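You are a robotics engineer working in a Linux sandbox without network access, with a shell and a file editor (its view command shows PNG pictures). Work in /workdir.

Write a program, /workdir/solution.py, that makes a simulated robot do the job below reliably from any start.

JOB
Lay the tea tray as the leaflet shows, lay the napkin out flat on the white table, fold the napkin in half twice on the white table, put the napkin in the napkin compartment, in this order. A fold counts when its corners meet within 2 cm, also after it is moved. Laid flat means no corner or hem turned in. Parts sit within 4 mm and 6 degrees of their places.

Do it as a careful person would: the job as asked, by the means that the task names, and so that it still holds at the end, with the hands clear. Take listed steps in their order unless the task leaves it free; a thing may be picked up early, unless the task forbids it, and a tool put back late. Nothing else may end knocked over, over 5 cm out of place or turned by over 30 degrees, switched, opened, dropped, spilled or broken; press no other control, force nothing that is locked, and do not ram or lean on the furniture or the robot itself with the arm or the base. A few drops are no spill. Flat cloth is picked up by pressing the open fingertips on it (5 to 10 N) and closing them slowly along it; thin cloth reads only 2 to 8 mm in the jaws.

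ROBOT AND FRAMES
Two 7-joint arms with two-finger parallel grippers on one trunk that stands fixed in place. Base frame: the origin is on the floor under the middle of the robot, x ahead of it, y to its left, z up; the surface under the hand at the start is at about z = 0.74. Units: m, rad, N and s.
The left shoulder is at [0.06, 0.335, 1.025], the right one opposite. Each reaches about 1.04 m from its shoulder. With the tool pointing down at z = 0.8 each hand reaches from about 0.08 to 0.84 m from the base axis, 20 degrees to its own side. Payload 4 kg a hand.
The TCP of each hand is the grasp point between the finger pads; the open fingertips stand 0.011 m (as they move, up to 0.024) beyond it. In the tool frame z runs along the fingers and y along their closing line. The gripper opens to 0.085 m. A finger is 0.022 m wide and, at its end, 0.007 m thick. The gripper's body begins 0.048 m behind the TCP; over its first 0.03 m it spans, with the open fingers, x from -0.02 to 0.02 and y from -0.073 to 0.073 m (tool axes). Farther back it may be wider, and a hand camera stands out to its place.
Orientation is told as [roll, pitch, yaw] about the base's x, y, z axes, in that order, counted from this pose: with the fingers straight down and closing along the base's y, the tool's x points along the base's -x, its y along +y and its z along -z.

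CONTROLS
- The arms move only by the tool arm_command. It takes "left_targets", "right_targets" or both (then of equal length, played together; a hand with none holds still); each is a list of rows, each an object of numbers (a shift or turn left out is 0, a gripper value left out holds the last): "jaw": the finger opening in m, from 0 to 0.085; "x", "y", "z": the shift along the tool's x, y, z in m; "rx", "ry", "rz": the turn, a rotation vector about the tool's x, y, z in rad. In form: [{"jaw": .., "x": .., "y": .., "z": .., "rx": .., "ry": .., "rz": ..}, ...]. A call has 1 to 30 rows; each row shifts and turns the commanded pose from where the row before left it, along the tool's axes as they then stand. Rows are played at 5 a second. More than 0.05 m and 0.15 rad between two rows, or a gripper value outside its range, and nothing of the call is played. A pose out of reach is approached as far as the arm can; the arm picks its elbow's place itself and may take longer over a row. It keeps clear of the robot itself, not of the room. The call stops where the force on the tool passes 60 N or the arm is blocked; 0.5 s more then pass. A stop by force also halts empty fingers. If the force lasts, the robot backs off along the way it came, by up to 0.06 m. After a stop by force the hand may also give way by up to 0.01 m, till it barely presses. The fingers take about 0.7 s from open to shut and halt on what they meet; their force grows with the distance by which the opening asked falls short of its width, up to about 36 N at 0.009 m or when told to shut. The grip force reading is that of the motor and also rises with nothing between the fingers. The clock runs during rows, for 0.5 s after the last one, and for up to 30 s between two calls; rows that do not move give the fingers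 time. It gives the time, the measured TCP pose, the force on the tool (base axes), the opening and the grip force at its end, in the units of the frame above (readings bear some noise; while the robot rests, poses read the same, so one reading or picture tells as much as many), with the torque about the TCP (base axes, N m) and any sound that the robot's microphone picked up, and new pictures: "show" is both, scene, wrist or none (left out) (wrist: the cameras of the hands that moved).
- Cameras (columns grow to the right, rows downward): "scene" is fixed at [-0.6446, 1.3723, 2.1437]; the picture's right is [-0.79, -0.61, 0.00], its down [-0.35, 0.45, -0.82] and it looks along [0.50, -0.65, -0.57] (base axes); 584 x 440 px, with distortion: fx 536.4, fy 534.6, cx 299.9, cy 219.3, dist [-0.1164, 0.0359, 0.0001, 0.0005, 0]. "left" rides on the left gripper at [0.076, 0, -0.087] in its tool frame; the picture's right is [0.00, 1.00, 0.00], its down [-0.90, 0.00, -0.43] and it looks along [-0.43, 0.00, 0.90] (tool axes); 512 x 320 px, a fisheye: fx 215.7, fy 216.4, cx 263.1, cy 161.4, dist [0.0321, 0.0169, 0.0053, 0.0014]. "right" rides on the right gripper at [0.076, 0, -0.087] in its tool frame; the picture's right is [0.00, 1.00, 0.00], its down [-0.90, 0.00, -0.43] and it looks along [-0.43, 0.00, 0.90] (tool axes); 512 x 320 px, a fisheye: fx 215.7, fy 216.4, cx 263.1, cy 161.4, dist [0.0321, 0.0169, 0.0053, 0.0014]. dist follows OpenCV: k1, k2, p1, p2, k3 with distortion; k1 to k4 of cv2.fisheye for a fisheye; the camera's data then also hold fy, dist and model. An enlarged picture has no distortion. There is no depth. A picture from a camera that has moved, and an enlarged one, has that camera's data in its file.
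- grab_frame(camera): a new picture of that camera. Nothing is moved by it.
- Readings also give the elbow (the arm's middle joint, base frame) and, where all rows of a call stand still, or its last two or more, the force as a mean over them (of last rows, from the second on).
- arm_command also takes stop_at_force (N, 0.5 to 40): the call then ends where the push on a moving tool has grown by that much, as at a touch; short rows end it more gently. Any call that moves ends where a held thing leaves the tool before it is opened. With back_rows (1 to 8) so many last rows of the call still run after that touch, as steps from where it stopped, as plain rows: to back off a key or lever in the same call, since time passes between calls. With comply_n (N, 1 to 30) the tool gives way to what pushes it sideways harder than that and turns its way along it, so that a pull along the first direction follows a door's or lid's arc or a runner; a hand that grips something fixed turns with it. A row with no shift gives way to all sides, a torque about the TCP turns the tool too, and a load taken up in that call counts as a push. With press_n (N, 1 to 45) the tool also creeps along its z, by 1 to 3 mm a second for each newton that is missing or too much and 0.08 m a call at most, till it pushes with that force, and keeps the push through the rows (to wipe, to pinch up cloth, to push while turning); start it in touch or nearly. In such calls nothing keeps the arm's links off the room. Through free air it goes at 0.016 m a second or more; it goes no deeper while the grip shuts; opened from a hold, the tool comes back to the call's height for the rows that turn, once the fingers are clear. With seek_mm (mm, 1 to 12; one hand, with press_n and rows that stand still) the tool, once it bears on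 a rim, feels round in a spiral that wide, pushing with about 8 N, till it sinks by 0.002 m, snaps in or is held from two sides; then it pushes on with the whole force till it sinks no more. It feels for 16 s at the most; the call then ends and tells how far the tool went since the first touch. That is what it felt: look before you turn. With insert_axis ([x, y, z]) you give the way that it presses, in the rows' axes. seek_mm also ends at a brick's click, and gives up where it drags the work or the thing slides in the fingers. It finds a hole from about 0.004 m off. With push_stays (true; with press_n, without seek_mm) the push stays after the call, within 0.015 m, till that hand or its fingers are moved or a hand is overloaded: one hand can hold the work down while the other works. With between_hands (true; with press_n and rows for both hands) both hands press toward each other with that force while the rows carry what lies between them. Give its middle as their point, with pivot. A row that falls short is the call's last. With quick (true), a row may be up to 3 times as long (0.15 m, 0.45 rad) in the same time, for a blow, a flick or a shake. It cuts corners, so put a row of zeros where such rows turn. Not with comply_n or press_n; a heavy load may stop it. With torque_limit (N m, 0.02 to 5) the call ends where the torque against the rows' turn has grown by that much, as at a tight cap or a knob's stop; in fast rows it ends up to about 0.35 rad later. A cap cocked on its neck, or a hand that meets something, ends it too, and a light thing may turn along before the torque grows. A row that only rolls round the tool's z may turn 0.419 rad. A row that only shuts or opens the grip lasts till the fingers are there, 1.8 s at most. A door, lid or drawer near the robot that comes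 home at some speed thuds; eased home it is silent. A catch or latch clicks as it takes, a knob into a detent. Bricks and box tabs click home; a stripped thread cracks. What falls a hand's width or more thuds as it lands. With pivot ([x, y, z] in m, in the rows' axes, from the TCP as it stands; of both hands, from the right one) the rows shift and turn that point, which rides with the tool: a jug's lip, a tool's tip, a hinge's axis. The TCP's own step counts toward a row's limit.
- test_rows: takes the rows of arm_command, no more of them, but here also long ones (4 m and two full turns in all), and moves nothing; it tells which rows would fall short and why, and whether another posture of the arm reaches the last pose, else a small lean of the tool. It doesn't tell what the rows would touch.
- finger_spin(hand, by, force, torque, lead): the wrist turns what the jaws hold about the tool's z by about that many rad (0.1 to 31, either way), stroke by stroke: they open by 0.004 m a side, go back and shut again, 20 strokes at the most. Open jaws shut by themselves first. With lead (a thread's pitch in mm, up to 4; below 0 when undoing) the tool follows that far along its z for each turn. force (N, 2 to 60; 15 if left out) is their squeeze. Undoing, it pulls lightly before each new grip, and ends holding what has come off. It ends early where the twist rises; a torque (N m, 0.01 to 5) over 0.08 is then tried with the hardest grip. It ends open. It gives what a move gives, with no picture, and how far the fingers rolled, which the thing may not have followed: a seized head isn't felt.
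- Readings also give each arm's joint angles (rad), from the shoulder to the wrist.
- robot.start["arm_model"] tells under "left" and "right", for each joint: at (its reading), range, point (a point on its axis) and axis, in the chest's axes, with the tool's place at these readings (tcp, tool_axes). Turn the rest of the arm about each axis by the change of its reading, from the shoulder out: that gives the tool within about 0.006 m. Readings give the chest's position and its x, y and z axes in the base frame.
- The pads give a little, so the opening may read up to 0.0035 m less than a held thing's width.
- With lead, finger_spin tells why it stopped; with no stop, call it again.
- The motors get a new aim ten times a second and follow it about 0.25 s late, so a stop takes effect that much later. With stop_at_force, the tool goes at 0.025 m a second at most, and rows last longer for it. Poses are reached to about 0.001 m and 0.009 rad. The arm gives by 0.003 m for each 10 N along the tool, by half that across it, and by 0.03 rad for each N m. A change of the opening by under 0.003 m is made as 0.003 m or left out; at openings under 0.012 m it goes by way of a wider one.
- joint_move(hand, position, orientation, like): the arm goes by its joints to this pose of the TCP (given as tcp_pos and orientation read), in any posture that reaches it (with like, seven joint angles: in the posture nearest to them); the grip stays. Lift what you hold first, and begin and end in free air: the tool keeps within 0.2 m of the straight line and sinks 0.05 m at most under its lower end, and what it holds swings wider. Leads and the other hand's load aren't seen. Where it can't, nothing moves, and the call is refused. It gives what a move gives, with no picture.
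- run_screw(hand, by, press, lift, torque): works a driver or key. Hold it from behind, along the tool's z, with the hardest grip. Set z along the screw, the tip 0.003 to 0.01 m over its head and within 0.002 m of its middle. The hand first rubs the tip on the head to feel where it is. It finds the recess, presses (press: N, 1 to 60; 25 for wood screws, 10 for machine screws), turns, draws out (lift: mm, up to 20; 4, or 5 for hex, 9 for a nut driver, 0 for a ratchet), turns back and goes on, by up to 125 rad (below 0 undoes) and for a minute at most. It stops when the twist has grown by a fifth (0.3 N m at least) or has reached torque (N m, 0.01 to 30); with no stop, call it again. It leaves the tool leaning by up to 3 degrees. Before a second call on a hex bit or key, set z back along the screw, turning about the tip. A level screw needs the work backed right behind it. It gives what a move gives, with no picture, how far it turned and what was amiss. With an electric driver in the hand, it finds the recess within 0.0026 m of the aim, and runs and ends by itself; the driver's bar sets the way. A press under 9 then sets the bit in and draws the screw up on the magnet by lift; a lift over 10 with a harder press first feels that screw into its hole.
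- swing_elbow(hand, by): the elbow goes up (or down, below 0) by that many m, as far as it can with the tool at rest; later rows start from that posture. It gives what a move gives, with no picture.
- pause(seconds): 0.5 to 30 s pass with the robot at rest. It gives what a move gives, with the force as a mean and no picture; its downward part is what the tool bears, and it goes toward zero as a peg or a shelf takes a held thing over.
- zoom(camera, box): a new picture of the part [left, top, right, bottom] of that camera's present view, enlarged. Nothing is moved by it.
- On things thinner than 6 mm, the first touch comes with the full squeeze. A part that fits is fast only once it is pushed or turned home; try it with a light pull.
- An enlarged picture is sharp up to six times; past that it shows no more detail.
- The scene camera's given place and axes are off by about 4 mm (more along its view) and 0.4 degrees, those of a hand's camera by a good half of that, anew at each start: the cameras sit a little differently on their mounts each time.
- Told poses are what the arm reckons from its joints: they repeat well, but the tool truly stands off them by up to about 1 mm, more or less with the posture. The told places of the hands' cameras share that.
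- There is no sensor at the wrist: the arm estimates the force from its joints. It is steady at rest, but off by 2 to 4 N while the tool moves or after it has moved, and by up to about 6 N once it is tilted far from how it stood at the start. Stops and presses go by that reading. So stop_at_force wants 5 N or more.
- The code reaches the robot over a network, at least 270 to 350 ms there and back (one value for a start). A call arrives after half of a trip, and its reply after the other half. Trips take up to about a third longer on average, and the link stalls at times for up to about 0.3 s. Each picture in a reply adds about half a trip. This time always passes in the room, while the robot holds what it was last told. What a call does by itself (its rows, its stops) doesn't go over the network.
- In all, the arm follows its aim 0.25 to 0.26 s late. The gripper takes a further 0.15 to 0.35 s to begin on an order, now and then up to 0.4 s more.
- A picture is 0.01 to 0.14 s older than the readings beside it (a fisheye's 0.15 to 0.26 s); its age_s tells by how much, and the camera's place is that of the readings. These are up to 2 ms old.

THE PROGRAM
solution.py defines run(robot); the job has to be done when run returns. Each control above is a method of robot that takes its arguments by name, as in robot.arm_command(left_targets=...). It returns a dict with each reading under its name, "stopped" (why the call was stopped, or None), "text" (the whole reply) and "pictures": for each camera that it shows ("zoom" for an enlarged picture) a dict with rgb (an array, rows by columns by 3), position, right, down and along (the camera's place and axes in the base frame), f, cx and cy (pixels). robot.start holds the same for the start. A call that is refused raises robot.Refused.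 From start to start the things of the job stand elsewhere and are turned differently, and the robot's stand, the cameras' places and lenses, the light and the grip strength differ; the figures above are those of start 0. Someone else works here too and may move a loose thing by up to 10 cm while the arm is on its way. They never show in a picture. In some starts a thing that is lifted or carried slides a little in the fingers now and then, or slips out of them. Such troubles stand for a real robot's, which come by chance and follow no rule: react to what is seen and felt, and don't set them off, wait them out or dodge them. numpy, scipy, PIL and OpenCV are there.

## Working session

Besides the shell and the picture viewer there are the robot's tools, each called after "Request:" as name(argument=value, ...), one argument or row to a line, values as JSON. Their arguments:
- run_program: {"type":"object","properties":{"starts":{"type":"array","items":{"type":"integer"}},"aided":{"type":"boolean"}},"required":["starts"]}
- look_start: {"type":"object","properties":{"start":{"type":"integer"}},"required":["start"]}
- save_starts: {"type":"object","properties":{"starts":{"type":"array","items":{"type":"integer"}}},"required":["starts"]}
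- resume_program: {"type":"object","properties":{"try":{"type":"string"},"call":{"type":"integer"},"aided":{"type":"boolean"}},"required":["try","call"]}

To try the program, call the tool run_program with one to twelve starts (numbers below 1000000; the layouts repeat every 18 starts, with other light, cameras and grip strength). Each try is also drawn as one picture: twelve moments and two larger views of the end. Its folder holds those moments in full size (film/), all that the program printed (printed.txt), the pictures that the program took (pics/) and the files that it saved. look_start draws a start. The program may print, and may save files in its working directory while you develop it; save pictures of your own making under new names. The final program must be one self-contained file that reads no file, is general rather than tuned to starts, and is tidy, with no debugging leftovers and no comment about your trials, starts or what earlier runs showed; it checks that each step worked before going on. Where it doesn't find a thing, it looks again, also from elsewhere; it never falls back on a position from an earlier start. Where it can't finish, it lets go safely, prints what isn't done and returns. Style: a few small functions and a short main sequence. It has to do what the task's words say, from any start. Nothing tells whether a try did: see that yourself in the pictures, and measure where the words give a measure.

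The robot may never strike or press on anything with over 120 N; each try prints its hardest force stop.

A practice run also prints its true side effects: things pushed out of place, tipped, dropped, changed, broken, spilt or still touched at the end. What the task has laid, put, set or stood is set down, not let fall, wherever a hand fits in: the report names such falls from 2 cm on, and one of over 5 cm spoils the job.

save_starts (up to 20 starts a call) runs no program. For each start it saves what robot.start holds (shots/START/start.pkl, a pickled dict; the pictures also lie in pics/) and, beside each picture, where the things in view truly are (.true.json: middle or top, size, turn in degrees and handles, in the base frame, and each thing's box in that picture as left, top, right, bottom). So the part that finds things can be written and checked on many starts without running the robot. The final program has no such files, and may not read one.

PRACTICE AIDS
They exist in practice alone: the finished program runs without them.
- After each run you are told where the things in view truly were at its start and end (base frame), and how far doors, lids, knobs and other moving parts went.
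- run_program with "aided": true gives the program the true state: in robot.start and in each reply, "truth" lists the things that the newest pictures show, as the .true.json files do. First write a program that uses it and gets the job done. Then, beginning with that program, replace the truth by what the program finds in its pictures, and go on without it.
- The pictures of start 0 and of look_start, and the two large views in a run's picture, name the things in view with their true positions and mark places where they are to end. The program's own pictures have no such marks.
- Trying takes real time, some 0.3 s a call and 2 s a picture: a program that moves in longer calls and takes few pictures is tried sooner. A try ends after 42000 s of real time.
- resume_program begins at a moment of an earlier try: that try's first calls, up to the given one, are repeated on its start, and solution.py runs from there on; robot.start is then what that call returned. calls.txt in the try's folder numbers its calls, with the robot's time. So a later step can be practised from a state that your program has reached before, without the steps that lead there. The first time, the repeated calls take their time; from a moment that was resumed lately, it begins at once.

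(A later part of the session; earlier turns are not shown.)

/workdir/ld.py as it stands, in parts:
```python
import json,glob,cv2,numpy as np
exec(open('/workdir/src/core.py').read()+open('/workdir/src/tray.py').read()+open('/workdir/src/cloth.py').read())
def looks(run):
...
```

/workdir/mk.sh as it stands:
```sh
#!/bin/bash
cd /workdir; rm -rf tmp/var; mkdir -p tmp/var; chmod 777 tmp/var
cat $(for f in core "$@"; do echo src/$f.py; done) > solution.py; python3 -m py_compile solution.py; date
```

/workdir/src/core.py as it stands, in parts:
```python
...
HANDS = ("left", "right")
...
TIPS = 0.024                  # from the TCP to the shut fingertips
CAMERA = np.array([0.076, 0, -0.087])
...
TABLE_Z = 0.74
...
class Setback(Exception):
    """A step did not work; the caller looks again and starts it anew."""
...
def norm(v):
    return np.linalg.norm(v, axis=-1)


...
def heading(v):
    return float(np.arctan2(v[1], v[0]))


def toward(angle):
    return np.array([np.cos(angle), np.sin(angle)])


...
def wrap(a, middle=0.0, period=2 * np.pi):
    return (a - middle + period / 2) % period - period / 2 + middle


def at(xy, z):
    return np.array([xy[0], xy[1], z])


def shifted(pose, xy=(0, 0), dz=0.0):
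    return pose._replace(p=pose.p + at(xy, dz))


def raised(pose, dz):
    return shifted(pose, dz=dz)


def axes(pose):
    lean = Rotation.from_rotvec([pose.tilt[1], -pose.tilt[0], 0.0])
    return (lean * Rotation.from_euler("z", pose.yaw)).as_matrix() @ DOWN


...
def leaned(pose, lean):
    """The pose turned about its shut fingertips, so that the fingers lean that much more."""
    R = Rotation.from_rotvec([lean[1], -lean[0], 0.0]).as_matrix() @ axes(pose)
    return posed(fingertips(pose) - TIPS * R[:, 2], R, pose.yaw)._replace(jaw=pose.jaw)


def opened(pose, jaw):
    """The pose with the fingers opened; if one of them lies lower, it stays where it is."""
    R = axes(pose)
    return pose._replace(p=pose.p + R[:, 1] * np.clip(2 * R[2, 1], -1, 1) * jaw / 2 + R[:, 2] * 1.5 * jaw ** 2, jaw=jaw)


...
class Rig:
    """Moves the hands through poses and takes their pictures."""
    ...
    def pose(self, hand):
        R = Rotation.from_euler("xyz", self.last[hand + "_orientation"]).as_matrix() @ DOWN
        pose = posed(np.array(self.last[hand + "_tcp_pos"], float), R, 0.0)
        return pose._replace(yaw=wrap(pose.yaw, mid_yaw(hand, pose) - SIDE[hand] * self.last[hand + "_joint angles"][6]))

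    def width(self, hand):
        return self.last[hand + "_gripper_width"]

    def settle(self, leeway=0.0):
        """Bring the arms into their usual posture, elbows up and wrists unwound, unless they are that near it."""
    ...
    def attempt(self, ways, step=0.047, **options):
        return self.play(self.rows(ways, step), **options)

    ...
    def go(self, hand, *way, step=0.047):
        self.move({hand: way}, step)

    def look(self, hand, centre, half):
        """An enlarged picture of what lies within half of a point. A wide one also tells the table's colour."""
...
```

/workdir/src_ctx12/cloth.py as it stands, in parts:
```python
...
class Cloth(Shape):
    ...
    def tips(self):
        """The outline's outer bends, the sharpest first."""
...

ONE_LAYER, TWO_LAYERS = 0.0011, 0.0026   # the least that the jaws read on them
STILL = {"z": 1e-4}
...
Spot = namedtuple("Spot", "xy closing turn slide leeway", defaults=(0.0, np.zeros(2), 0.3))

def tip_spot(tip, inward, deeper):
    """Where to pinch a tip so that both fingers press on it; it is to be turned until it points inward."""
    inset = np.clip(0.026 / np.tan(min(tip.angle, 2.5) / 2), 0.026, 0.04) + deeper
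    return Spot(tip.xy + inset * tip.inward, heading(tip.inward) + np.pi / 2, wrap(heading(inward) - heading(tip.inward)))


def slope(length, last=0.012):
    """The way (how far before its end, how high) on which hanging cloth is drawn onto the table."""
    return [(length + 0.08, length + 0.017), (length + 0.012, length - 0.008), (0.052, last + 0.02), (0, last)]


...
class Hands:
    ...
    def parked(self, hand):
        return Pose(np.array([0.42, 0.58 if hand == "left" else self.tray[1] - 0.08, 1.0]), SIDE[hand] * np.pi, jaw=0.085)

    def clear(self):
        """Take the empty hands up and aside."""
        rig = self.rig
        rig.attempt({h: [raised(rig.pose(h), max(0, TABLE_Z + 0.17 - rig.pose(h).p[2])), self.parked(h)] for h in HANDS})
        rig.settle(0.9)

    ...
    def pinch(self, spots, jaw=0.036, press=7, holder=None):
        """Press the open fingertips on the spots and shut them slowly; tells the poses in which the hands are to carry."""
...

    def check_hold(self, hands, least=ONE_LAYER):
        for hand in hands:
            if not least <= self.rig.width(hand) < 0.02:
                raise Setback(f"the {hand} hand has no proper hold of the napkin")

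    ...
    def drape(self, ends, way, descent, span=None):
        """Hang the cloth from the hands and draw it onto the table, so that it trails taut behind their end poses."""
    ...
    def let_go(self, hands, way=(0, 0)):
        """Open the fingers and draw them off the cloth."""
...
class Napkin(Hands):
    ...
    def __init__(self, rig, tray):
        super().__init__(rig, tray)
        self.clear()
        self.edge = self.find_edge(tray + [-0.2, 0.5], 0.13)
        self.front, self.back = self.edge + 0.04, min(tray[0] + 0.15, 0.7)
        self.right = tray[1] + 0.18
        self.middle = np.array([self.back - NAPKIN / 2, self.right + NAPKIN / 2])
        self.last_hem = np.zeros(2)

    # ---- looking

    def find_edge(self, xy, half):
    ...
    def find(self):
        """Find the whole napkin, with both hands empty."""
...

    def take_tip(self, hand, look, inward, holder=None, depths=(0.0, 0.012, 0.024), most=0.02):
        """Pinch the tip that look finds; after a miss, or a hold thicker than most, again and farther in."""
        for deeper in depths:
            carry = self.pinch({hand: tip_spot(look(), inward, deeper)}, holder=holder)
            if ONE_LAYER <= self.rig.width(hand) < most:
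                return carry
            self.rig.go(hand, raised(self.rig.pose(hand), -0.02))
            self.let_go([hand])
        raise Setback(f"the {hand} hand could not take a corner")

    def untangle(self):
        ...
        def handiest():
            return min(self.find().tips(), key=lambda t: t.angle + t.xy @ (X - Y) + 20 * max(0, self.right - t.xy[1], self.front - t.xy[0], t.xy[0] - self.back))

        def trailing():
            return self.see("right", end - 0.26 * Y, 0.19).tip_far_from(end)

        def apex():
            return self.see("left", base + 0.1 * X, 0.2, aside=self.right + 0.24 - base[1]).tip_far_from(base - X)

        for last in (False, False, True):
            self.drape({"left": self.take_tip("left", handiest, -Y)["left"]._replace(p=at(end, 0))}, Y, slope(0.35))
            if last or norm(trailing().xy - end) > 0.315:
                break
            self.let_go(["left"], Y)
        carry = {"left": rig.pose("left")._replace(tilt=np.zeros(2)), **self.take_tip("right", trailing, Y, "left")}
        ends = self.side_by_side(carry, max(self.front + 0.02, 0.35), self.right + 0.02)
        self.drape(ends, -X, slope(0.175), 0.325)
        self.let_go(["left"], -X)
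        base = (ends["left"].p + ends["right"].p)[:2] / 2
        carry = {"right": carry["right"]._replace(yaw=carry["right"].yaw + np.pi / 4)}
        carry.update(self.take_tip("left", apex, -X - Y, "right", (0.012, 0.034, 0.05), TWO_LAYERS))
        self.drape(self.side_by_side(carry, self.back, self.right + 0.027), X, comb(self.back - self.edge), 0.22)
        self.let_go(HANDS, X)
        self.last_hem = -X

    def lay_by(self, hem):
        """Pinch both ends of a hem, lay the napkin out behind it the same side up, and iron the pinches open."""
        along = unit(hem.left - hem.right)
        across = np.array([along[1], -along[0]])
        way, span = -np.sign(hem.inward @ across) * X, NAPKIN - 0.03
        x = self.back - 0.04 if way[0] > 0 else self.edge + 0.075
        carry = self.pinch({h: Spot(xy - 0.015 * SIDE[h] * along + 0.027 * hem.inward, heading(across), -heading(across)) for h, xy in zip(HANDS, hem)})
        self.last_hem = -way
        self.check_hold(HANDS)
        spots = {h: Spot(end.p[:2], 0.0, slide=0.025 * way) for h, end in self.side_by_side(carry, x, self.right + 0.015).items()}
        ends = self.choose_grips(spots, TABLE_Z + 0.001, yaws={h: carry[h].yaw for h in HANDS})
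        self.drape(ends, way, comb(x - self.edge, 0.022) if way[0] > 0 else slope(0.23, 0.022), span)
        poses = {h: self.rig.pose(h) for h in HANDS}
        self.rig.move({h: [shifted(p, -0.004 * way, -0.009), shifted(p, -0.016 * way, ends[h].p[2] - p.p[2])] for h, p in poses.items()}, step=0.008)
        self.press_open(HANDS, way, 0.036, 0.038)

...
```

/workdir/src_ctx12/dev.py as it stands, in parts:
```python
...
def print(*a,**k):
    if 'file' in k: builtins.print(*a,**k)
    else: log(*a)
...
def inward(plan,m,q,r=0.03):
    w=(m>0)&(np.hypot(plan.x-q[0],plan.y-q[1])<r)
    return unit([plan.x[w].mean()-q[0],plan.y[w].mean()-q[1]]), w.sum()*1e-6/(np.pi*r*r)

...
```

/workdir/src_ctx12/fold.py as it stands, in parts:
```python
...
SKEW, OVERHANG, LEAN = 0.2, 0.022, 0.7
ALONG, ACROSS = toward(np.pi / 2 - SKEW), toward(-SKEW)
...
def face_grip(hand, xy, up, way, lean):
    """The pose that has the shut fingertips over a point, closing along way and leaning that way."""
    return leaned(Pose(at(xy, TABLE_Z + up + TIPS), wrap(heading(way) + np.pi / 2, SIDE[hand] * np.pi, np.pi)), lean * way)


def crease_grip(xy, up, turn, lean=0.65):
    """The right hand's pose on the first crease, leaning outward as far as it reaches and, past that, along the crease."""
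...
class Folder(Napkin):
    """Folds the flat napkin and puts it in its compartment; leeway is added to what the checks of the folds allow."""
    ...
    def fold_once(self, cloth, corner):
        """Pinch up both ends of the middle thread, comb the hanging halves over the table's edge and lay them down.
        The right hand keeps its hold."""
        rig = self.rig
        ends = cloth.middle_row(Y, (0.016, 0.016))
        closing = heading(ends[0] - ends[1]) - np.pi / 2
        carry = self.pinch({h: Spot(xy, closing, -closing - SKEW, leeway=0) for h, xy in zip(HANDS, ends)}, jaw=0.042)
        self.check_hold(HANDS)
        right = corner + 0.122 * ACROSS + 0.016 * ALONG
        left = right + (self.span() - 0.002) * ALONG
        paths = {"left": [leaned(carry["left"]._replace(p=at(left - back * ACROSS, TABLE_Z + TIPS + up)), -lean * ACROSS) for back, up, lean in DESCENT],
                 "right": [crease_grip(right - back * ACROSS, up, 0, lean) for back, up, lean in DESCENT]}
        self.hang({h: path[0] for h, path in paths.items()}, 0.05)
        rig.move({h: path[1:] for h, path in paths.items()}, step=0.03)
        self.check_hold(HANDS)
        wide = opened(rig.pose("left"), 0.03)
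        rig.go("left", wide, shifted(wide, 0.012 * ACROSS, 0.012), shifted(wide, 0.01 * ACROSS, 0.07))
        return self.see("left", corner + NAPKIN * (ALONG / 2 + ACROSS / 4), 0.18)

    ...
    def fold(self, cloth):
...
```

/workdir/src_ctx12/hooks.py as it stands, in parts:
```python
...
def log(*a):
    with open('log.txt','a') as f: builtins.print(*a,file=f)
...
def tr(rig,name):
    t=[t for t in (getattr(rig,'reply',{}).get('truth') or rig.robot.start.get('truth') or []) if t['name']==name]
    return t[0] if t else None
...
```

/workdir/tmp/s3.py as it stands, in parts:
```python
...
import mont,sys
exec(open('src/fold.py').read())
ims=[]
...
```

```bash
cd /workdir && python3 - <<'E'
def sub(f,a,b):
    s=open(f).read(); assert s.count(a)==1,(f,a,s.count(a))
    open(f,'w').write(s.replace(a,b))
c='src/cloth.py'
sub(c,'''def tip_spot(tip, inward, deeper):
    """Where to pinch a tip so that both fingers press on it; it is to be turned until it points inward."""
    inset = np.clip(0.026 / np.tan(min(tip.angle, 2.5) / 2), 0.026, 0.04) + deeper
    return Spot(tip.xy + inset * tip.inward, heading(tip.inward) + np.pi / 2, wrap(heading(inward) - heading(tip.inward)))
''','''def tip_spot(tip, inward, deeper, crosswise):
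    """Where to pinch a tip, across or along it, so that both fingers press on it; it is to be turned until it points inward."""
    inset = max(np.clip(0.026 / np.tan(min(tip.angle, 2.5) / 2), 0.026, 0.04) + deeper, 0 if crosswise else 0.046)
    return Spot(tip.xy + inset * tip.inward, heading(tip.inward) + crosswise * np.pi / 2, wrap(heading(inward) - heading(tip.inward)))
''')
sub(c,'''self.tray[1] - 0.08, 1.0]''','''self.tray[1] - 0.2, 1.0]''')
sub(c,'''        self.last_hem = np.zeros(2)

''','''        self.last_hem = np.zeros(2)
        self.apex_crosswise = cycle((True, False))

''')
sub(c,'''    def take_tip(self, hand, look, inward, holder=None, depths=(0.0, 0.012, 0.024), most=0.02):
        """Pinch the tip that look finds; after a miss, or a hold thicker than most, again and farther in."""
        for deeper in depths:
            carry = self.pinch({hand: tip_spot(look(), inward, deeper)}, holder=holder)
            if ONE_LAYER <= self.rig.width(hand) < most:
''','''    def take_tip(self, hand, look, inward, holder=None, top_only=False):
        """Pinch the tip that look finds; after a miss again and farther in. For the top layer alone, the way of pinching changes each time."""
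        for deeper in (0.012, 0.02, 0.04, 0.04) if top_only else (0.0, 0.012, 0.024):
            carry = self.pinch({hand: tip_spot(look(), inward, deeper, not top_only or next(self.apex_crosswise))}, holder=holder)
            if FIRM <= self.rig.width(hand) < (TWO_LAYERS if top_only else 0.02):
''')
sub(c,'''ONE_LAYER, TWO_LAYERS = 0.0011, 0.0026   # the least that the jaws read on them''','''ONE_LAYER, FIRM, TWO_LAYERS = 0.0011, 0.00125, 0.0026   # the least that the jaws read on one layer, on a firm pinch of it and on two''')
sub(c,'''            return min(self.find().tips(), key=lambda t: t.angle + t.xy @ (X - Y) + 20 * max(0, self.right - t.xy[1], self.front - t.xy[0], t.xy[0] - self.back))
''','''            return min(self.find().tips(), key=lambda t: t.angle - t.xy @ favoured
                       + 20 * np.clip(max(self.right - t.xy[1], self.front - t.xy[0], t.xy[0] - self.back), 0, 0.1))
''')
sub(c,'''        for last in (False, False, True):
            self.drape({"left": self.take_tip("left", handiest, -Y)["left"]._replace(p=at(end, 0))}, Y, slope(0.35))
            if last or norm(trailing().xy - end) > 0.315:
                break
            self.let_go(["left"], Y)
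''','''        for favoured, least in ((2 * (Y - X), 0.315), (-6 * Y, 0.315), (-6 * Y, 0.28), (-6 * Y, 0.25)):
            self.drape({"left": self.take_tip("left", handiest, -Y)["left"]._replace(p=at(end, 0))}, Y, slope(0.35))
            if norm(trailing().xy - end) > least:
                break
            self.let_go(["left"], Y)
        else:
            raise Setback("the napkin would not come loose")
''')
sub(c,'''"right", (0.012, 0.034, 0.05), TWO_LAYERS))''','''"right", top_only=True))''')
sub(c,'''    def check_hold(self, hands, least=ONE_LAYER):
        for hand in hands:
            if not least <= self.rig.width(hand) < 0.02:''','''    def check_hold(self, hands):
        for hand in hands:
            if not ONE_LAYER <= self.rig.width(hand) < 0.02:''')
sub(c,'''-heading(across)) for h, xy in zip(HANDS, hem)})''','''-heading(across)) for h, xy in zip(HANDS, hem)}, press=8)''')
f='src/fold.py'
sub(f,'''zip(HANDS, ends)}, jaw=0.042)''','''zip(HANDS, ends)}, jaw=0.042, press=9)''')
sub(f,'''        rig.go("left", wide, shifted(wide, 0.012 * ACROSS, 0.012), shifted(wide, 0.01 * ACROSS, 0.07))''','''        rig.go("left", wide, *[shifted(wide, back * ACROSS, up) for back, up in ((0.012, 0.008), (0.025, 0.02), (0.025, 0.07))])''')
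E
grep -n "favoured" src/cloth.py
```

```text
343:            return min(self.find().tips(), key=lambda t: t.angle - t.xy @ favoured
352:        for favoured, least in ((2 * (Y - X), 0.315), (-6 * Y, 0.315), (-6 * Y, 0.28), (-6 * Y, 0.25)):
```

```bash
cd /workdir && cat > tmp/g.py <<'E'
exec(open('src/core.py').read()+open('src/tray.py').read()+open('src/cloth.py').read()+open('src/fold.py').read())
for hand,way,lean,dz in (('left',ALONG,0.7,-0.05),('left',toward(SKEW-np.pi/2),0.7,-0.05),('right',Y,0.7,-0.05),('left',toward(0.13-np.pi/2),0.9,-0.04)):
    p=raised(opened(face_grip(hand,np.array([-0.015,0]),0.002,way,lean),0.06),dz); R=axes(p)
    tips=[p.p+R[:,2]*(TIPS-1.5*0.06**2)+s*R[:,1]*0.03-[0,0,TABLE_Z] for s in (1,-1)]
    print(hand,np.round(way,2),lean,[np.round(1000*t).tolist() for t in tips],'cam',np.round(1000*(p.p+R@CAMERA-[0,0,TABLE_Z])))
E
python3 tmp/g.py; grep -n "face\|under" src_ctx10/fold.py | head -20; sed -n 690,700p runs/069_start114/calls.txt | cut -c1-250
```

```text
left [0.2  0.98] 0.7 [[-15.0, -0.0, -48.0], [-6.0, 45.0, -9.0]] cam [ 51. -59.  52.]
left [ 0.2  -0.98] 0.7 [[-6.0, -45.0, -9.0], [-15.0, 0.0, -48.0]] cam [51. 59. 52.]
right [0. 1.] 0.7 [[-15.0, -0.0, -48.0], [-15.0, 46.0, -9.0]] cam [ 61. -45.  52.]
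left [ 0.13 -0.99] 0.9 [[-10.0, -37.0, 9.0], [-15.0, 0.0, -38.0]] cam [52. 73. 51.]
5:# The doubled napkin lies a little askew, so that its near right corners hang over the table's edge and can be taken by their faces.
16:def face_grip(hand, xy, up, way, lean):
57:    def take_by_faces(self, corner, way, lean=0.7):
58:        """Bring a finger of the left hand up under the corners that hang over the table's edge, and shut the other on them."""
62:            return opened(face_grip("left", np.array([self.edge - 0.015, (corner + depth * way)[1]]), 0.002, way, lean), jaw)
67:        under = raised(grip(0.027), -0.05)
68:        rig.go("left", shifted(under, -0.025 * X), step=0.03)
69:        rig.go("left", under, *[grip(0.019, jaw) for jaw in (0.06, 0.048, 0.036, 0.024, 0.016, 0.008, 0, 0, 0)], step=0.012)
77:        corner = self.take_by_faces(corner, ALONG)
84:            rig.move({"left": [face_grip("left", c, up, ALONG, lean) for c, (_, up, _, lean) in zip(xy["left"], steps)],
119:        """Slide a finger of the right hand under the last crease and shut the other on it."""
122:        before, under = (face_grip("right", crease + depth * inward, 0.0055, inward, lean) for depth in (-0.022, 0.012))
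125:        self.rig.go("right", *[opened(under, jaw) for jaw in (0.03, 0.024, 0.018, 0.012, 0.006, 0, 0)], step=0.007)
132:        self.take_by_faces(square.outline[np.argmax(square.outline @ (Y - X))], ways["left"])
137:            rig.move({h: [face_grip(h, starts[h] + offset, up, ways[h], 0.7 if h == "left" else lean)] for h in HANDS}, step=0.018)
```

```bash
cd /workdir && cat > src/k3.py <<'E'
def run(robot):
    rig=Rig(robot)
    tray=np.array(tr(rig,'white table')['top'][:2])-[0.14,0.2]; log(tray)
    rig.settle()
    nap=Folder(rig,tray,0)
    edge=tray[0]-0.21
    K=np.array([edge - 0.022, max(0.02, nap.right - 0.01, 0.31 - 0.8 * edge)])
    y3=max(K[1]+0.27,0.66-0.9*edge)
    def probe(hand,y,way,lean,jaw,dz,first):
        def grip(inset): return opened(face_grip(hand, np.array([edge - 0.014, y+inset*way[1]]), 0.002, way, lean), jaw)
        over = shifted(grip(-0.007), -0.035 * X, 0.07)
        upright = leaned(shifted(over, 0.08 * way, 0.1), -lean * way)
        try:
            if first: rig.go(hand, shifted(upright, -0.14 * way) if hand == "right" else upright)
            rig.go(hand,over)
            under=raised(grip(0.03),dz); side=shifted(under,-0.035*X)
            rig.go(hand,side,step=0.03)
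            e=norm(rig.pose(hand).p-side.p); t=norm(rig.pose(hand).tilt-side.tilt)
            rig.go(hand,shifted(under,-0.012*X),step=0.012)
            r=rig.attempt({hand:[shifted(under,0.012*X)]},step=0.0015,stop_at_force=6)
            log(hand,'skew %.2f lean %.1f jaw %.3f dz %.3f'%(way[0],lean,jaw,dz),'side err %.3f tilt err %.2f'%(e,t),'gap %.1f'%(1000*(rig.pose(hand).p[0]-under.p[0])),'stop' if r else 'free',np.round(rig.last[hand+'_contact_force']).tolist(),np.round(rig.last[hand+'_joint angles'],1).tolist())
            rig.go(hand,side,over)
        except Setback as e: log(hand,way[0],lean,'SETBACK',e)
    rig.go('right',crease_grip(K+0.122*ACROSS+0.016*ALONG,0.1,0,0.3),crease_grip(K+0.122*ACROSS+0.016*ALONG,0.03,0))
    for k,(lean,jaw,dz) in enumerate(((0.7,0.06,-0.05),(0.7,0.08,-0.04),(0.8,0.08,-0.04),(0.9,0.075,-0.04))): probe('left',K[1],ALONG,lean,jaw,dz,k==0)
    rig.go('left',leaned(shifted(rig.pose('left'),0.08*ALONG,0.1),-0.9*ALONG))
    rig.go('left',nap.parked('left')); nap.clear()
    for k,(skew,lean,jaw,dz) in enumerate(((0.2,0.7,0.06,-0.05),(0,0.9,0.08,-0.04),(0.13,1.0,0.07,-0.035),(0.13,0.9,0.08,-0.04))): probe('left',y3,toward(skew-np.pi/2),lean,jaw,dz,k==0)
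    rig.go('left',face_grip('left',np.array([edge-0.014,y3-0.024]),0.01,toward(0.13-np.pi/2),0.9)._replace(jaw=0.0))
    for k,(skew,lean,jaw,dz) in enumerate(((0,0.7,0.06,-0.05),(0,0.8,0.08,-0.03),(0.13,0.8,0.08,-0.03),(0.13,0.9,0.08,-0.035))): probe('right',y3-0.137,toward(np.pi/2-skew),lean,jaw,dz,k==0)
    log('OK')
E
./mk.sh tray cloth fold hooks k3
```

```text
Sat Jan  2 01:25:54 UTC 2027
```

Request:
run_program(
  starts=[0,14,7,11,3],
  aided=true,
)

```text
start 0: the program ran to its end; ended at 161 s after 73 calls; force stops 0; side effects: none; picture: runs/070_start0/film.png
truly, at the start (base frame, m): coaster middle [0.31, -0.322, 0.748], turned 69.0 degrees; teacup middle [0.455, -0.35, 0.773], turned 64.0 degrees; teacup cover middle [0.455, -0.486, 0.753], turned 114.0 degrees; sugar pot middle [0.655, -0.3, 0.761], turned -74.0 degrees; sugar pot lid middle [0.302, -0.48, 0.753], turned 175.0 degrees; creamer middle [0.635, -0.384, 0.766], turned 82.0 degrees; napkin middle [0.447, 0.116, 0.761], its own corners [[0.492, 0.134, 0.741], [0.442, 0.212, 0.745], [0.367, 0.141, 0.741], [0.504, 0.073, 0.741]], 21% lying open; white table top [0.595, 0.07, 0.74], turned 90.0 degrees; napkin compartment top [0.395, -0.13, 0.746], turned -90.0 degrees; leaflet middle [0.773, 0.061, 0.873], turned -95.0 degrees; tea tray middle [0.455, -0.13, 0.749], turned -90.0 degrees
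truly, at the end (base frame, m): coaster middle [0.31, -0.322, 0.748], turned 69.0 degrees; teacup middle [0.455, -0.35, 0.773], turned 64.0 degrees; teacup cover middle [0.455, -0.486, 0.753], turned 114.0 degrees; sugar pot middle [0.655, -0.3, 0.761], turned -74.0 degrees; sugar pot lid middle [0.302, -0.48, 0.753], turned 175.0 degrees; creamer middle [0.635, -0.384, 0.766], turned 82.0 degrees; napkin middle [0.445, 0.115, 0.758], its own corners [[0.492, 0.134, 0.741], [0.442, 0.212, 0.745], [0.363, 0.148, 0.741], [0.507, 0.067, 0.743]], 22% lying open; white table top [0.595, 0.07, 0.74], turned 90.0 degrees; napkin compartment top [0.395, -0.13, 0.746], turned -90.0 degrees

start 14: the program ran to its end; ended at 173 s after 73 calls; force stops 0; side effects: none; picture: runs/070_start14/film.png
truly, at the start (base frame, m): coaster middle [0.329, -0.363, 0.748], turned -114.0 degrees; teacup middle [0.715, -0.354, 0.773], turned -164.0 degrees; teacup cover middle [0.391, -0.474, 0.753], turned 169.0 degrees; sugar pot middle [0.52, -0.403, 0.761], turned 62.0 degrees; sugar pot lid middle [0.422, -0.603, 0.753], turned 0.0 degrees; creamer middle [0.501, -0.56, 0.766], turned 145.0 degrees; napkin middle [0.494, 0.122, 0.758], its own corners [[0.535, 0.169, 0.741], [0.501, 0.224, 0.741], [0.412, 0.097, 0.741], [0.596, 0.047, 0.741]], 26% lying open; white table top [0.595, 0.02, 0.74], turned 90.0 degrees; napkin compartment top [0.395, -0.18, 0.746], turned -90.0 degrees; tea tray middle [0.455, -0.18, 0.749], turned -90.0 degrees; leaflet middle [0.78, -0.065, 0.873], turned -99.0 degrees
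truly, at the end (base frame, m): coaster middle [0.329, -0.363, 0.748], turned -114.0 degrees; teacup middle [0.715, -0.354, 0.773], turned -164.0 degrees; teacup cover middle [0.391, -0.474, 0.753], turned 169.0 degrees; sugar pot middle [0.52, -0.403, 0.761], turned 62.0 degrees; sugar pot lid middle [0.422, -0.603, 0.753], turned 0.0 degrees; creamer middle [0.501, -0.56, 0.766], turned 145.0 degrees; napkin middle [0.494, 0.122, 0.758], its own corners [[0.535, 0.169, 0.741], [0.501, 0.224, 0.741], [0.412, 0.097, 0.741], [0.596, 0.047, 0.741]], 26% lying open; white table top [0.595, 0.02, 0.74], turned 90.0 degrees; napkin compartment top [0.395, -0.18, 0.746], turned -90.0 degrees

start 7: the program ran to its end; ended at 160 s after 73 calls; force stops 0; side effects: none; picture: runs/070_start7/film.png
truly, at the start (base frame, m): coaster middle [0.618, -0.35, 0.748], turned -149.0 degrees; teacup middle [0.797, -0.225, 0.773], turned -95.0 degrees; teacup cover middle [0.496, -0.379, 0.753], turned 51.0 degrees; sugar pot middle [0.604, -0.241, 0.761], turned 2.0 degrees; sugar pot lid middle [0.63, -0.475, 0.753], turned 136.0 degrees; creamer middle [0.423, -0.244, 0.766], turned 80.0 degrees; napkin middle [0.423, 0.24, 0.76], its own corners [[0.477, 0.258, 0.741], [0.423, 0.329, 0.744], [0.374, 0.301, 0.741], [0.437, 0.124, 0.778]], 24% lying open; white table top [0.645, 0.12, 0.74], turned 90.0 degrees; napkin compartment top [0.445, -0.08, 0.746], turned -90.0 degrees; tea tray middle [0.505, -0.08, 0.749], turned -90.0 degrees; leaflet middle [0.862, 0.088, 0.873], turned -90.0 degrees
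truly, at the end (base frame, m): coaster middle [0.618, -0.35, 0.748], turned -149.0 degrees; teacup middle [0.797, -0.225, 0.773], turned -95.0 degrees; teacup cover middle [0.496, -0.379, 0.753], turned 51.0 degrees; sugar pot middle [0.604, -0.241, 0.761], turned 2.0 degrees; sugar pot lid middle [0.63, -0.475, 0.753], turned 136.0 degrees; creamer middle [0.423, -0.244, 0.766], turned 80.0 degrees; napkin middle [0.423, 0.24, 0.76], its own corners [[0.477, 0.258, 0.741], [0.423, 0.329, 0.744], [0.374, 0.301, 0.741], [0.437, 0.124, 0.778]], 24% lying open; white table top [0.645, 0.12, 0.74], turned 90.0 degrees; napkin compartment top [0.445, -0.08, 0.746], turned -90.0 degrees; tea tray middle [0.505, -0.08, 0.749], turned -90.0 degrees

start 11: the program ran to its end; ended at 166 s after 73 calls; force stops 0; side effects: none; picture: runs/070_start11/film.png
truly, at the start (base frame, m): coaster middle [0.495, -0.422, 0.748], turned -164.0 degrees; teacup middle [0.682, -0.505, 0.773], turned -80.0 degrees; teacup cover middle [0.427, -0.532, 0.753], turned 66.0 degrees; sugar pot middle [0.569, -0.51, 0.761], turned -166.0 degrees; sugar pot lid middle [0.647, -0.429, 0.753], turned -12.0 degrees; creamer middle [0.535, -0.599, 0.766], turned -174.0 degrees; napkin middle [0.521, 0.013, 0.762], its own corners [[0.576, 0.033, 0.741], [0.522, 0.092, 0.743], [0.476, 0.076, 0.744], [0.513, -0.061, 0.769]], 23% lying open; white table top [0.645, -0.03, 0.74], turned 90.0 degrees; napkin compartment top [0.445, -0.23, 0.746], turned -90.0 degrees; tea tray middle [0.505, -0.23, 0.749], turned -90.0 degrees
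truly, at the end (base frame, m): coaster middle [0.495, -0.422, 0.748], turned -164.0 degrees; teacup middle [0.682, -0.505, 0.773], turned -80.0 degrees; teacup cover middle [0.427, -0.532, 0.753], turned 66.0 degrees; sugar pot middle [0.569, -0.51, 0.761], turned -166.0 degrees; sugar pot lid middle [0.647, -0.429, 0.753], turned -12.0 degrees; creamer middle [0.535, -0.599, 0.766], turned -174.0 degrees; napkin middle [0.521, 0.013, 0.761], its own corners [[0.576, 0.033, 0.741], [0.522, 0.092, 0.743], [0.476, 0.076, 0.744], [0.513, -0.061, 0.769]], 24% lying open; white table top [0.645, -0.03, 0.74], turned 90.0 degrees; napkin compartment top [0.445, -0.23, 0.746], turned -90.0 degrees

start 3: the program ran to its end; ended at 168 s after 73 calls; force stops 0; side effects: none; picture: runs/070_start3/film.png
truly, at the start (base frame, m): coaster middle [0.467, -0.528, 0.748], turned -74.0 degrees; teacup middle [0.689, -0.342, 0.773], turned -92.0 degrees; teacup cover middle [0.527, -0.423, 0.753], turned 123.0 degrees; sugar pot middle [0.817, -0.382, 0.761], turned -69.0 degrees; sugar pot lid middle [0.581, -0.314, 0.753], turned 122.0 degrees; creamer middle [0.686, -0.474, 0.766], turned -137.0 degrees; napkin middle [0.533, 0.193, 0.757], its own corners [[0.596, 0.203, 0.741], [0.561, 0.266, 0.755], [0.448, 0.284, 0.744], [0.58, 0.165, 0.741]], 22% lying open; white table top [0.745, 0.07, 0.74], turned 90.0 degrees; napkin compartment top [0.545, -0.13, 0.746], turned -90.0 degrees; tea tray middle [0.605, -0.13, 0.749], turned -90.0 degrees
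truly, at the end (base frame, m): coaster middle [0.467, -0.528, 0.748], turned -74.0 degrees; teacup middle [0.689, -0.342, 0.773], turned -92.0 degrees; teacup cover middle [0.527, -0.423, 0.753], turned 123.0 degrees; sugar pot middle [0.817, -0.382, 0.761], turned -69.0 degrees; sugar pot lid middle [0.581, -0.314, 0.753], turned 122.0 degrees; creamer middle [0.686, -0.474, 0.766], turned -137.0 degrees; napkin middle [0.533, 0.193, 0.757], its own corners [[0.596, 0.203, 0.741], [0.561, 0.266, 0.755], [0.448, 0.284, 0.744], [0.58, 0.165, 0.741]], 22% lying open; white table top [0.745, 0.07, 0.74], turned 90.0 degrees; napkin compartment top [0.545, -0.13, 0.746], turned -90.0 degrees; tea tray middle [0.605, -0.13, 0.749], turned -90.0 degrees
```

```bash
cd /workdir; for s in 0 14 7 11 3; do echo "== $s"; grep -v 'settle\|changed by as much' runs/070_start$s/log.txt | sed -E 's/, /,/g' | cut -c1-190; done
```

```text
== 0
[ 0.455 -0.13 ]
edge err 2.0
left skew 0.20 lean 0.7 jaw 0.060 dz -0.050 side err 0.001 tilt err 0.00 gap -6.9 stop [0.0,-1.0,-0.0] [1.1,1.0,-0.2,2.0,0.6,0.9,-1.7]
left skew 0.20 lean 0.7 jaw 0.080 dz -0.040 side err 0.001 tilt err 0.01 gap 5.5 stop [0.0,-0.0,1.0] [1.0,0.9,-0.2,2.1,0.7,0.9,-1.6]
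left skew 0.20 lean 0.8 jaw 0.080 dz -0.040 side err 0.001 tilt err 0.00 gap 5.5 stop [-2.0,1.0,0.0] [1.1,1.0,-0.2,2.0,0.6,1.1,-1.6]
left skew 0.20 lean 0.9 jaw 0.075 dz -0.040 side err 0.001 tilt err 0.00 gap 6.0 stop [-1.0,0.0,-1.0] [1.1,1.1,-0.2,1.9,0.6,1.2,-1.6]
left skew 0.20 lean 0.7 jaw 0.060 dz -0.050 side err 0.001 tilt err 0.00 gap -6.9 stop [-1.0,-0.0,2.0] [-0.7,1.0,0.5,2.4,-1.1,0.9,2.1]
left skew 0.00 lean 0.9 jaw 0.080 dz -0.040 side err 0.000 tilt err 0.00 gap 0.3 stop [-0.0,-0.0,-0.0] [-0.7,1.1,0.5,2.2,-0.8,1.2,2.0]
left skew 0.13 lean 1.0 jaw 0.070 dz -0.035 side err 0.000 tilt err 0.01 gap 4.0 stop [-1.0,0.0,0.0] [-0.8,1.1,0.5,2.1,-0.8,1.2,2.0]
left skew 0.13 lean 0.9 jaw 0.080 dz -0.040 side err 0.001 tilt err 0.00 gap 4.9 stop [-1.0,-0.0,2.0] [-0.8,1.1,0.5,2.2,-0.9,1.1,2.0]
right skew 0.00 lean 0.7 jaw 0.060 dz -0.050 side err 0.002 tilt err 0.01 gap -2.5 stop [-2.0,1.0,3.0] [1.1,1.1,-0.3,1.6,0.2,-0.2,-1.4]
right skew 0.00 lean 0.8 jaw 0.080 dz -0.030 side err 0.002 tilt err 0.01 gap 0.6 stop [-2.0,1.0,2.0] [1.0,1.0,-0.3,1.7,0.2,-0.3,-1.3]
right skew 0.13 lean 0.8 jaw 0.080 dz -0.030 side err 0.001 tilt err 0.00 gap 3.1 stop [-3.0,1.0,3.0] [1.1,1.0,-0.2,1.7,0.1,-0.4,-1.4]
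right skew 0.13 lean 0.9 jaw 0.080 dz -0.035 side err 0.001 tilt err 0.01 gap 3.7 stop [-2.0,1.0,2.0] [1.1,1.1,-0.2,1.8,0.1,-0.5,-1.4]
OK
== 14
[ 0.455 -0.18 ]
edge err 1.0
left skew 0.20 lean 0.7 jaw 0.060 dz -0.050 side err 0.001 tilt err 0.00 gap -6.4 stop [-4.0,-0.0,1.0] [1.1,1.0,-0.2,2.0,0.6,0.9,-1.6]
left skew 0.20 lean 0.7 jaw 0.080 dz -0.040 side err 0.000 tilt err 0.00 gap 5.3 stop [-6.0,0.0,-0.0] [1.1,0.9,-0.2,2.0,0.6,0.9,-1.6]
left skew 0.20 lean 0.8 jaw 0.080 dz -0.040 side err 0.001 tilt err 0.00 gap 5.4 stop [-2.0,0.0,0.0] [1.1,1.0,-0.2,2.0,0.6,1.1,-1.6]
left skew 0.20 lean 0.9 jaw 0.075 dz -0.040 side err 0.001 tilt err 0.01 gap 6.2 stop [-3.0,1.0,0.0] [1.1,1.1,-0.2,1.9,0.6,1.2,-1.6]
left skew 0.20 lean 0.7 jaw 0.060 dz -0.050 side err 0.001 tilt err 0.00 gap -7.0 stop [-3.0,2.0,-1.0] [-0.7,1.0,0.5,2.4,-1.1,1.0,2.1]
left skew 0.00 lean 0.9 jaw 0.080 dz -0.040 side err 0.001 tilt err 0.00 gap 0.3 stop [-2.0,2.0,-0.0] [-0.7,1.1,0.5,2.2,-0.8,1.2,2.0]
left skew 0.13 lean 1.0 jaw 0.070 dz -0.035 side err 0.001 tilt err 0.01 gap 4.3 stop [-2.0,2.0,-0.0] [-0.8,1.1,0.5,2.1,-0.8,1.3,2.0]
left skew 0.13 lean 0.9 jaw 0.080 dz -0.040 side err 0.001 tilt err 0.00 gap 4.6 stop [-3.0,1.0,-1.0] [-0.8,1.1,0.5,2.2,-0.9,1.2,2.0]
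right skew 0.00 lean 0.7 jaw 0.060 dz -0.050 side err 0.001 tilt err 0.00 gap -2.2 stop [-3.0,-1.0,2.0] [1.1,1.1,-0.3,1.6,0.3,-0.2,-1.4]
right skew 0.00 lean 0.8 jaw 0.080 dz -0.030 side err 0.001 tilt err 0.01 gap 0.4 stop [-2.0,-0.0,1.0] [1.0,1.0,-0.3,1.7,0.3,-0.3,-1.4]
right skew 0.13 lean 0.8 jaw 0.080 dz -0.030 side err 0.001 tilt err 0.00 gap 2.8 stop [-4.0,-1.0,1.0] [1.2,1.0,-0.2,1.7,0.1,-0.4,-1.5]
right skew 0.13 lean 0.9 jaw 0.080 dz -0.035 side err 0.001 tilt err 0.00 gap 3.7 stop [-3.0,-1.0,1.0] [1.1,1.0,-0.2,1.8,0.2,-0.6,-1.4]
OK
== 7
[ 0.505 -0.08 ]
edge err 2.0
left skew 0.20 lean 0.7 jaw 0.060 dz -0.050 side err 0.001 tilt err 0.01 gap -7.1 stop [-2.0,0.0,-2.0] [1.1,1.0,-0.0,1.9,0.5,0.9,-1.4]
left skew 0.20 lean 0.7 jaw 0.080 dz -0.040 side err 0.002 tilt err 0.01 gap 5.4 stop [-2.0,1.0,-1.0] [1.1,0.9,0.0,1.9,0.5,0.9,-1.3]
left skew 0.20 lean 0.8 jaw 0.080 dz -0.040 side err 0.000 tilt err 0.01 gap 5.3 stop [-3.0,0.0,-3.0] [1.1,1.0,-0.0,1.8,0.5,1.1,-1.3]
left skew 0.20 lean 0.9 jaw 0.075 dz -0.040 side err 0.001 tilt err 0.01 gap 5.9 stop [-2.0,-0.0,-3.0] [1.2,1.1,0.0,1.7,0.5,1.2,-1.4]
left skew 0.20 lean 0.7 jaw 0.060 dz -0.050 side err 0.001 tilt err 0.01 gap -6.9 stop [-2.0,1.0,-2.0] [-0.6,1.0,0.4,2.4,-1.2,0.9,2.0]
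left skew 0.00 lean 0.9 jaw 0.080 dz -0.040 side err 0.001 tilt err 0.00 gap 0.2 stop [-1.0,-0.0,0.0] [-0.6,1.0,0.4,2.2,-0.9,1.1,1.8]
left skew 0.13 lean 1.0 jaw 0.070 dz -0.035 side err 0.001 tilt err 0.01 gap 4.2 stop [2.0,0.0,0.0] [-0.7,1.1,0.3,2.2,-0.9,1.2,1.9]
left skew 0.13 lean 0.9 jaw 0.080 dz -0.040 side err 0.000 tilt err 0.00 gap 4.9 stop [-1.0,0.0,0.0] [-0.7,1.0,0.3,2.2,-1.0,1.1,1.9]
right skew 0.00 lean 0.7 jaw 0.060 dz -0.050 side err 0.001 tilt err 0.00 gap -3.5 stop [-2.0,-0.0,-0.0] [0.8,1.1,-0.4,1.7,0.1,-0.2,-1.1]
right skew 0.00 lean 0.8 jaw 0.080 dz -0.030 side err 0.001 tilt err 0.00 gap 0.4 stop [-2.0,-0.0,-0.0] [0.8,1.1,-0.5,1.8,0.2,-0.3,-1.1]
right skew 0.13 lean 0.8 jaw 0.080 dz -0.030 side err 0.001 tilt err 0.00 gap 2.7 stop [-2.0,1.0,-1.0] [0.9,1.0,-0.4,1.8,0.0,-0.4,-1.1]
right skew 0.13 lean 0.9 jaw 0.080 dz -0.035 side err 0.001 tilt err 0.01 gap 3.6 stop [-1.0,0.0,-0.0] [0.8,1.1,-0.4,1.9,0.1,-0.6,-1.1]
OK
== 11
[ 0.505 -0.23 ]
edge err 2.0
left skew 0.20 lean 0.7 jaw 0.060 dz -0.050 side err 0.001 tilt err 0.00 gap -6.3 stop [-2.0,0.0,-1.0] [1.2,1.0,0.0,1.8,0.5,1.0,-1.3]
left skew 0.20 lean 0.7 jaw 0.080 dz -0.040 side err 0.001 tilt err 0.00 gap 5.2 stop [-3.0,0.0,-0.0] [1.2,0.9,0.0,1.9,0.5,1.0,-1.3]
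left skew 0.20 lean 0.8 jaw 0.080 dz -0.040 side err 0.001 tilt err 0.01 gap 5.9 stop [-2.0,-0.0,-1.0] [1.2,1.0,0.0,1.8,0.4,1.1,-1.3]
left skew 0.20 lean 0.9 jaw 0.075 dz -0.040 side err 0.001 tilt err 0.00 gap 6.4 stop [-2.0,0.0,-0.0] [1.2,1.1,0.1,1.7,0.4,1.2,-1.3]
left skew 0.20 lean 0.7 jaw 0.060 dz -0.050 side err 0.001 tilt err 0.01 gap -8.4 stop [-0.0,-0.0,0.0] [-0.7,1.0,0.3,2.4,-1.2,0.8,2.0]
left skew 0.00 lean 0.9 jaw 0.080 dz -0.040 side err 0.001 tilt err 0.01 gap -0.1 stop [1.0,1.0,0.0] [-0.6,1.0,0.3,2.2,-0.9,1.1,1.8]
left skew 0.13 lean 1.0 jaw 0.070 dz -0.035 side err 0.000 tilt err 0.00 gap 3.3 stop [-1.0,-0.0,-2.0] [-0.7,1.1,0.3,2.2,-0.9,1.2,1.8]
left skew 0.13 lean 0.9 jaw 0.080 dz -0.040 side err 0.001 tilt err 0.01 gap 4.0 stop [0.0,0.0,-0.0] [-0.7,1.0,0.3,2.2,-1.0,1.0,1.9]
right skew 0.00 lean 0.7 jaw 0.060 dz -0.050 side err 0.001 tilt err 0.01 gap -1.6 stop [-0.0,2.0,0.0] [0.8,1.1,-0.4,1.7,0.2,-0.2,-1.1]
right skew 0.00 lean 0.8 jaw 0.080 dz -0.030 side err 0.001 tilt err 0.01 gap 0.7 stop [-0.0,0.0,0.0] [0.8,1.1,-0.5,1.8,0.2,-0.3,-1.1]
right skew 0.13 lean 0.8 jaw 0.080 dz -0.030 side err 0.001 tilt err 0.00 gap 3.9 stop [-1.0,0.0,2.0] [0.9,1.0,-0.4,1.8,0.1,-0.4,-1.2]
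right skew 0.13 lean 0.9 jaw 0.080 dz -0.035 side err 0.002 tilt err 0.00 gap 4.6 stop [1.0,0.0,2.0] [0.8,1.1,-0.4,1.9,0.1,-0.6,-1.2]
OK
== 3
[ 0.605 -0.13 ]
edge err 2.0
left skew 0.20 lean 0.7 jaw 0.060 dz -0.050 side err 0.001 tilt err 0.01 gap -6.4 stop [-1.0,2.0,-3.0] [1.1,1.1,0.2,1.6,0.4,1.1,-1.1]
left skew 0.20 lean 0.7 jaw 0.080 dz -0.040 side err 0.001 tilt err 0.01 gap 5.3 stop [-3.0,2.0,1.0] [1.1,1.0,0.2,1.6,0.4,1.1,-1.0]
left skew 0.20 lean 0.8 jaw 0.080 dz -0.040 side err 0.001 tilt err 0.00 gap 5.5 stop [-0.0,2.0,-1.0] [0.9,1.1,-0.1,1.5,0.6,1.3,-1.2]
  REACH t 55.2 left  row 1 (row 1: the arm would meet the other arm; short by 0.006 m and 0.105 rad) [1.023,0.911,-0.157,1.44,0.545,1.534,-1.201]
left skew 0.20 lean 0.9 jaw 0.075 dz -0.040 side err 0.001 tilt err 0.00 gap 6.0 stop [-1.0,2.0,0.0] [1.0,1.2,-0.1,1.4,0.6,1.4,-1.2]
  REACH t 64.6 left  row 4 (row 4: the arm would meet the other arm; short by 0.024 m and 0.0 rad) [1.072,1.009,-0.113,1.384,0.55,1.58,-1.222]
left 0.19866933079506124 0.9 SETBACK the left hand did not get to its place
left skew 0.20 lean 0.7 jaw 0.060 dz -0.050 side err 0.001 tilt err 0.00 gap -6.3 stop [-3.0,2.0,-3.0] [-1.0,1.1,-0.7,2.3,-0.2,0.1,0.6]
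left skew 0.00 lean 0.9 jaw 0.080 dz -0.040 side err 0.001 tilt err 0.01 gap 0.5 stop [-2.0,1.0,-1.0] [-1.0,1.2,-0.7,2.1,-0.1,0.5,0.7]
left skew 0.13 lean 1.0 jaw 0.070 dz -0.035 side err 0.001 tilt err 0.00 gap 4.3 stop [-3.0,3.0,-2.0] [-1.2,1.3,-0.8,2.1,-0.2,0.5,0.7]
left skew 0.13 lean 0.9 jaw 0.080 dz -0.040 side err 0.001 tilt err 0.01 gap 5.0 stop [-2.0,3.0,-4.0] [-1.1,1.2,-0.8,2.2,-0.2,0.4,0.7]
right skew 0.00 lean 0.7 jaw 0.060 dz -0.050 side err 0.000 tilt err 0.00 gap -2.2 stop [-3.0,-5.0,-2.0] [0.4,1.1,-0.6,1.8,-0.1,-0.1,-0.5]
right skew 0.00 lean 0.8 jaw 0.080 dz -0.030 side err 0.001 tilt err 0.00 gap 1.0 stop [-4.0,-5.0,-1.0] [0.3,1.2,-0.8,1.8,-0.1,-0.2,-0.5]
right skew 0.13 lean 0.8 jaw 0.080 dz -0.030 side err 0.001 tilt err 0.00 gap 4.1 stop [-3.0,-5.0,-2.0] [0.4,1.1,-0.7,1.8,-0.1,-0.3,-0.5]
right skew 0.13 lean 0.9 jaw 0.080 dz -0.035 side err 0.001 tilt err 0.00 gap 4.6 stop [-4.0,-6.0,-3.0] [0.3,1.2,-0.8,1.9,0.0,-0.4,-0.5]
OK
```

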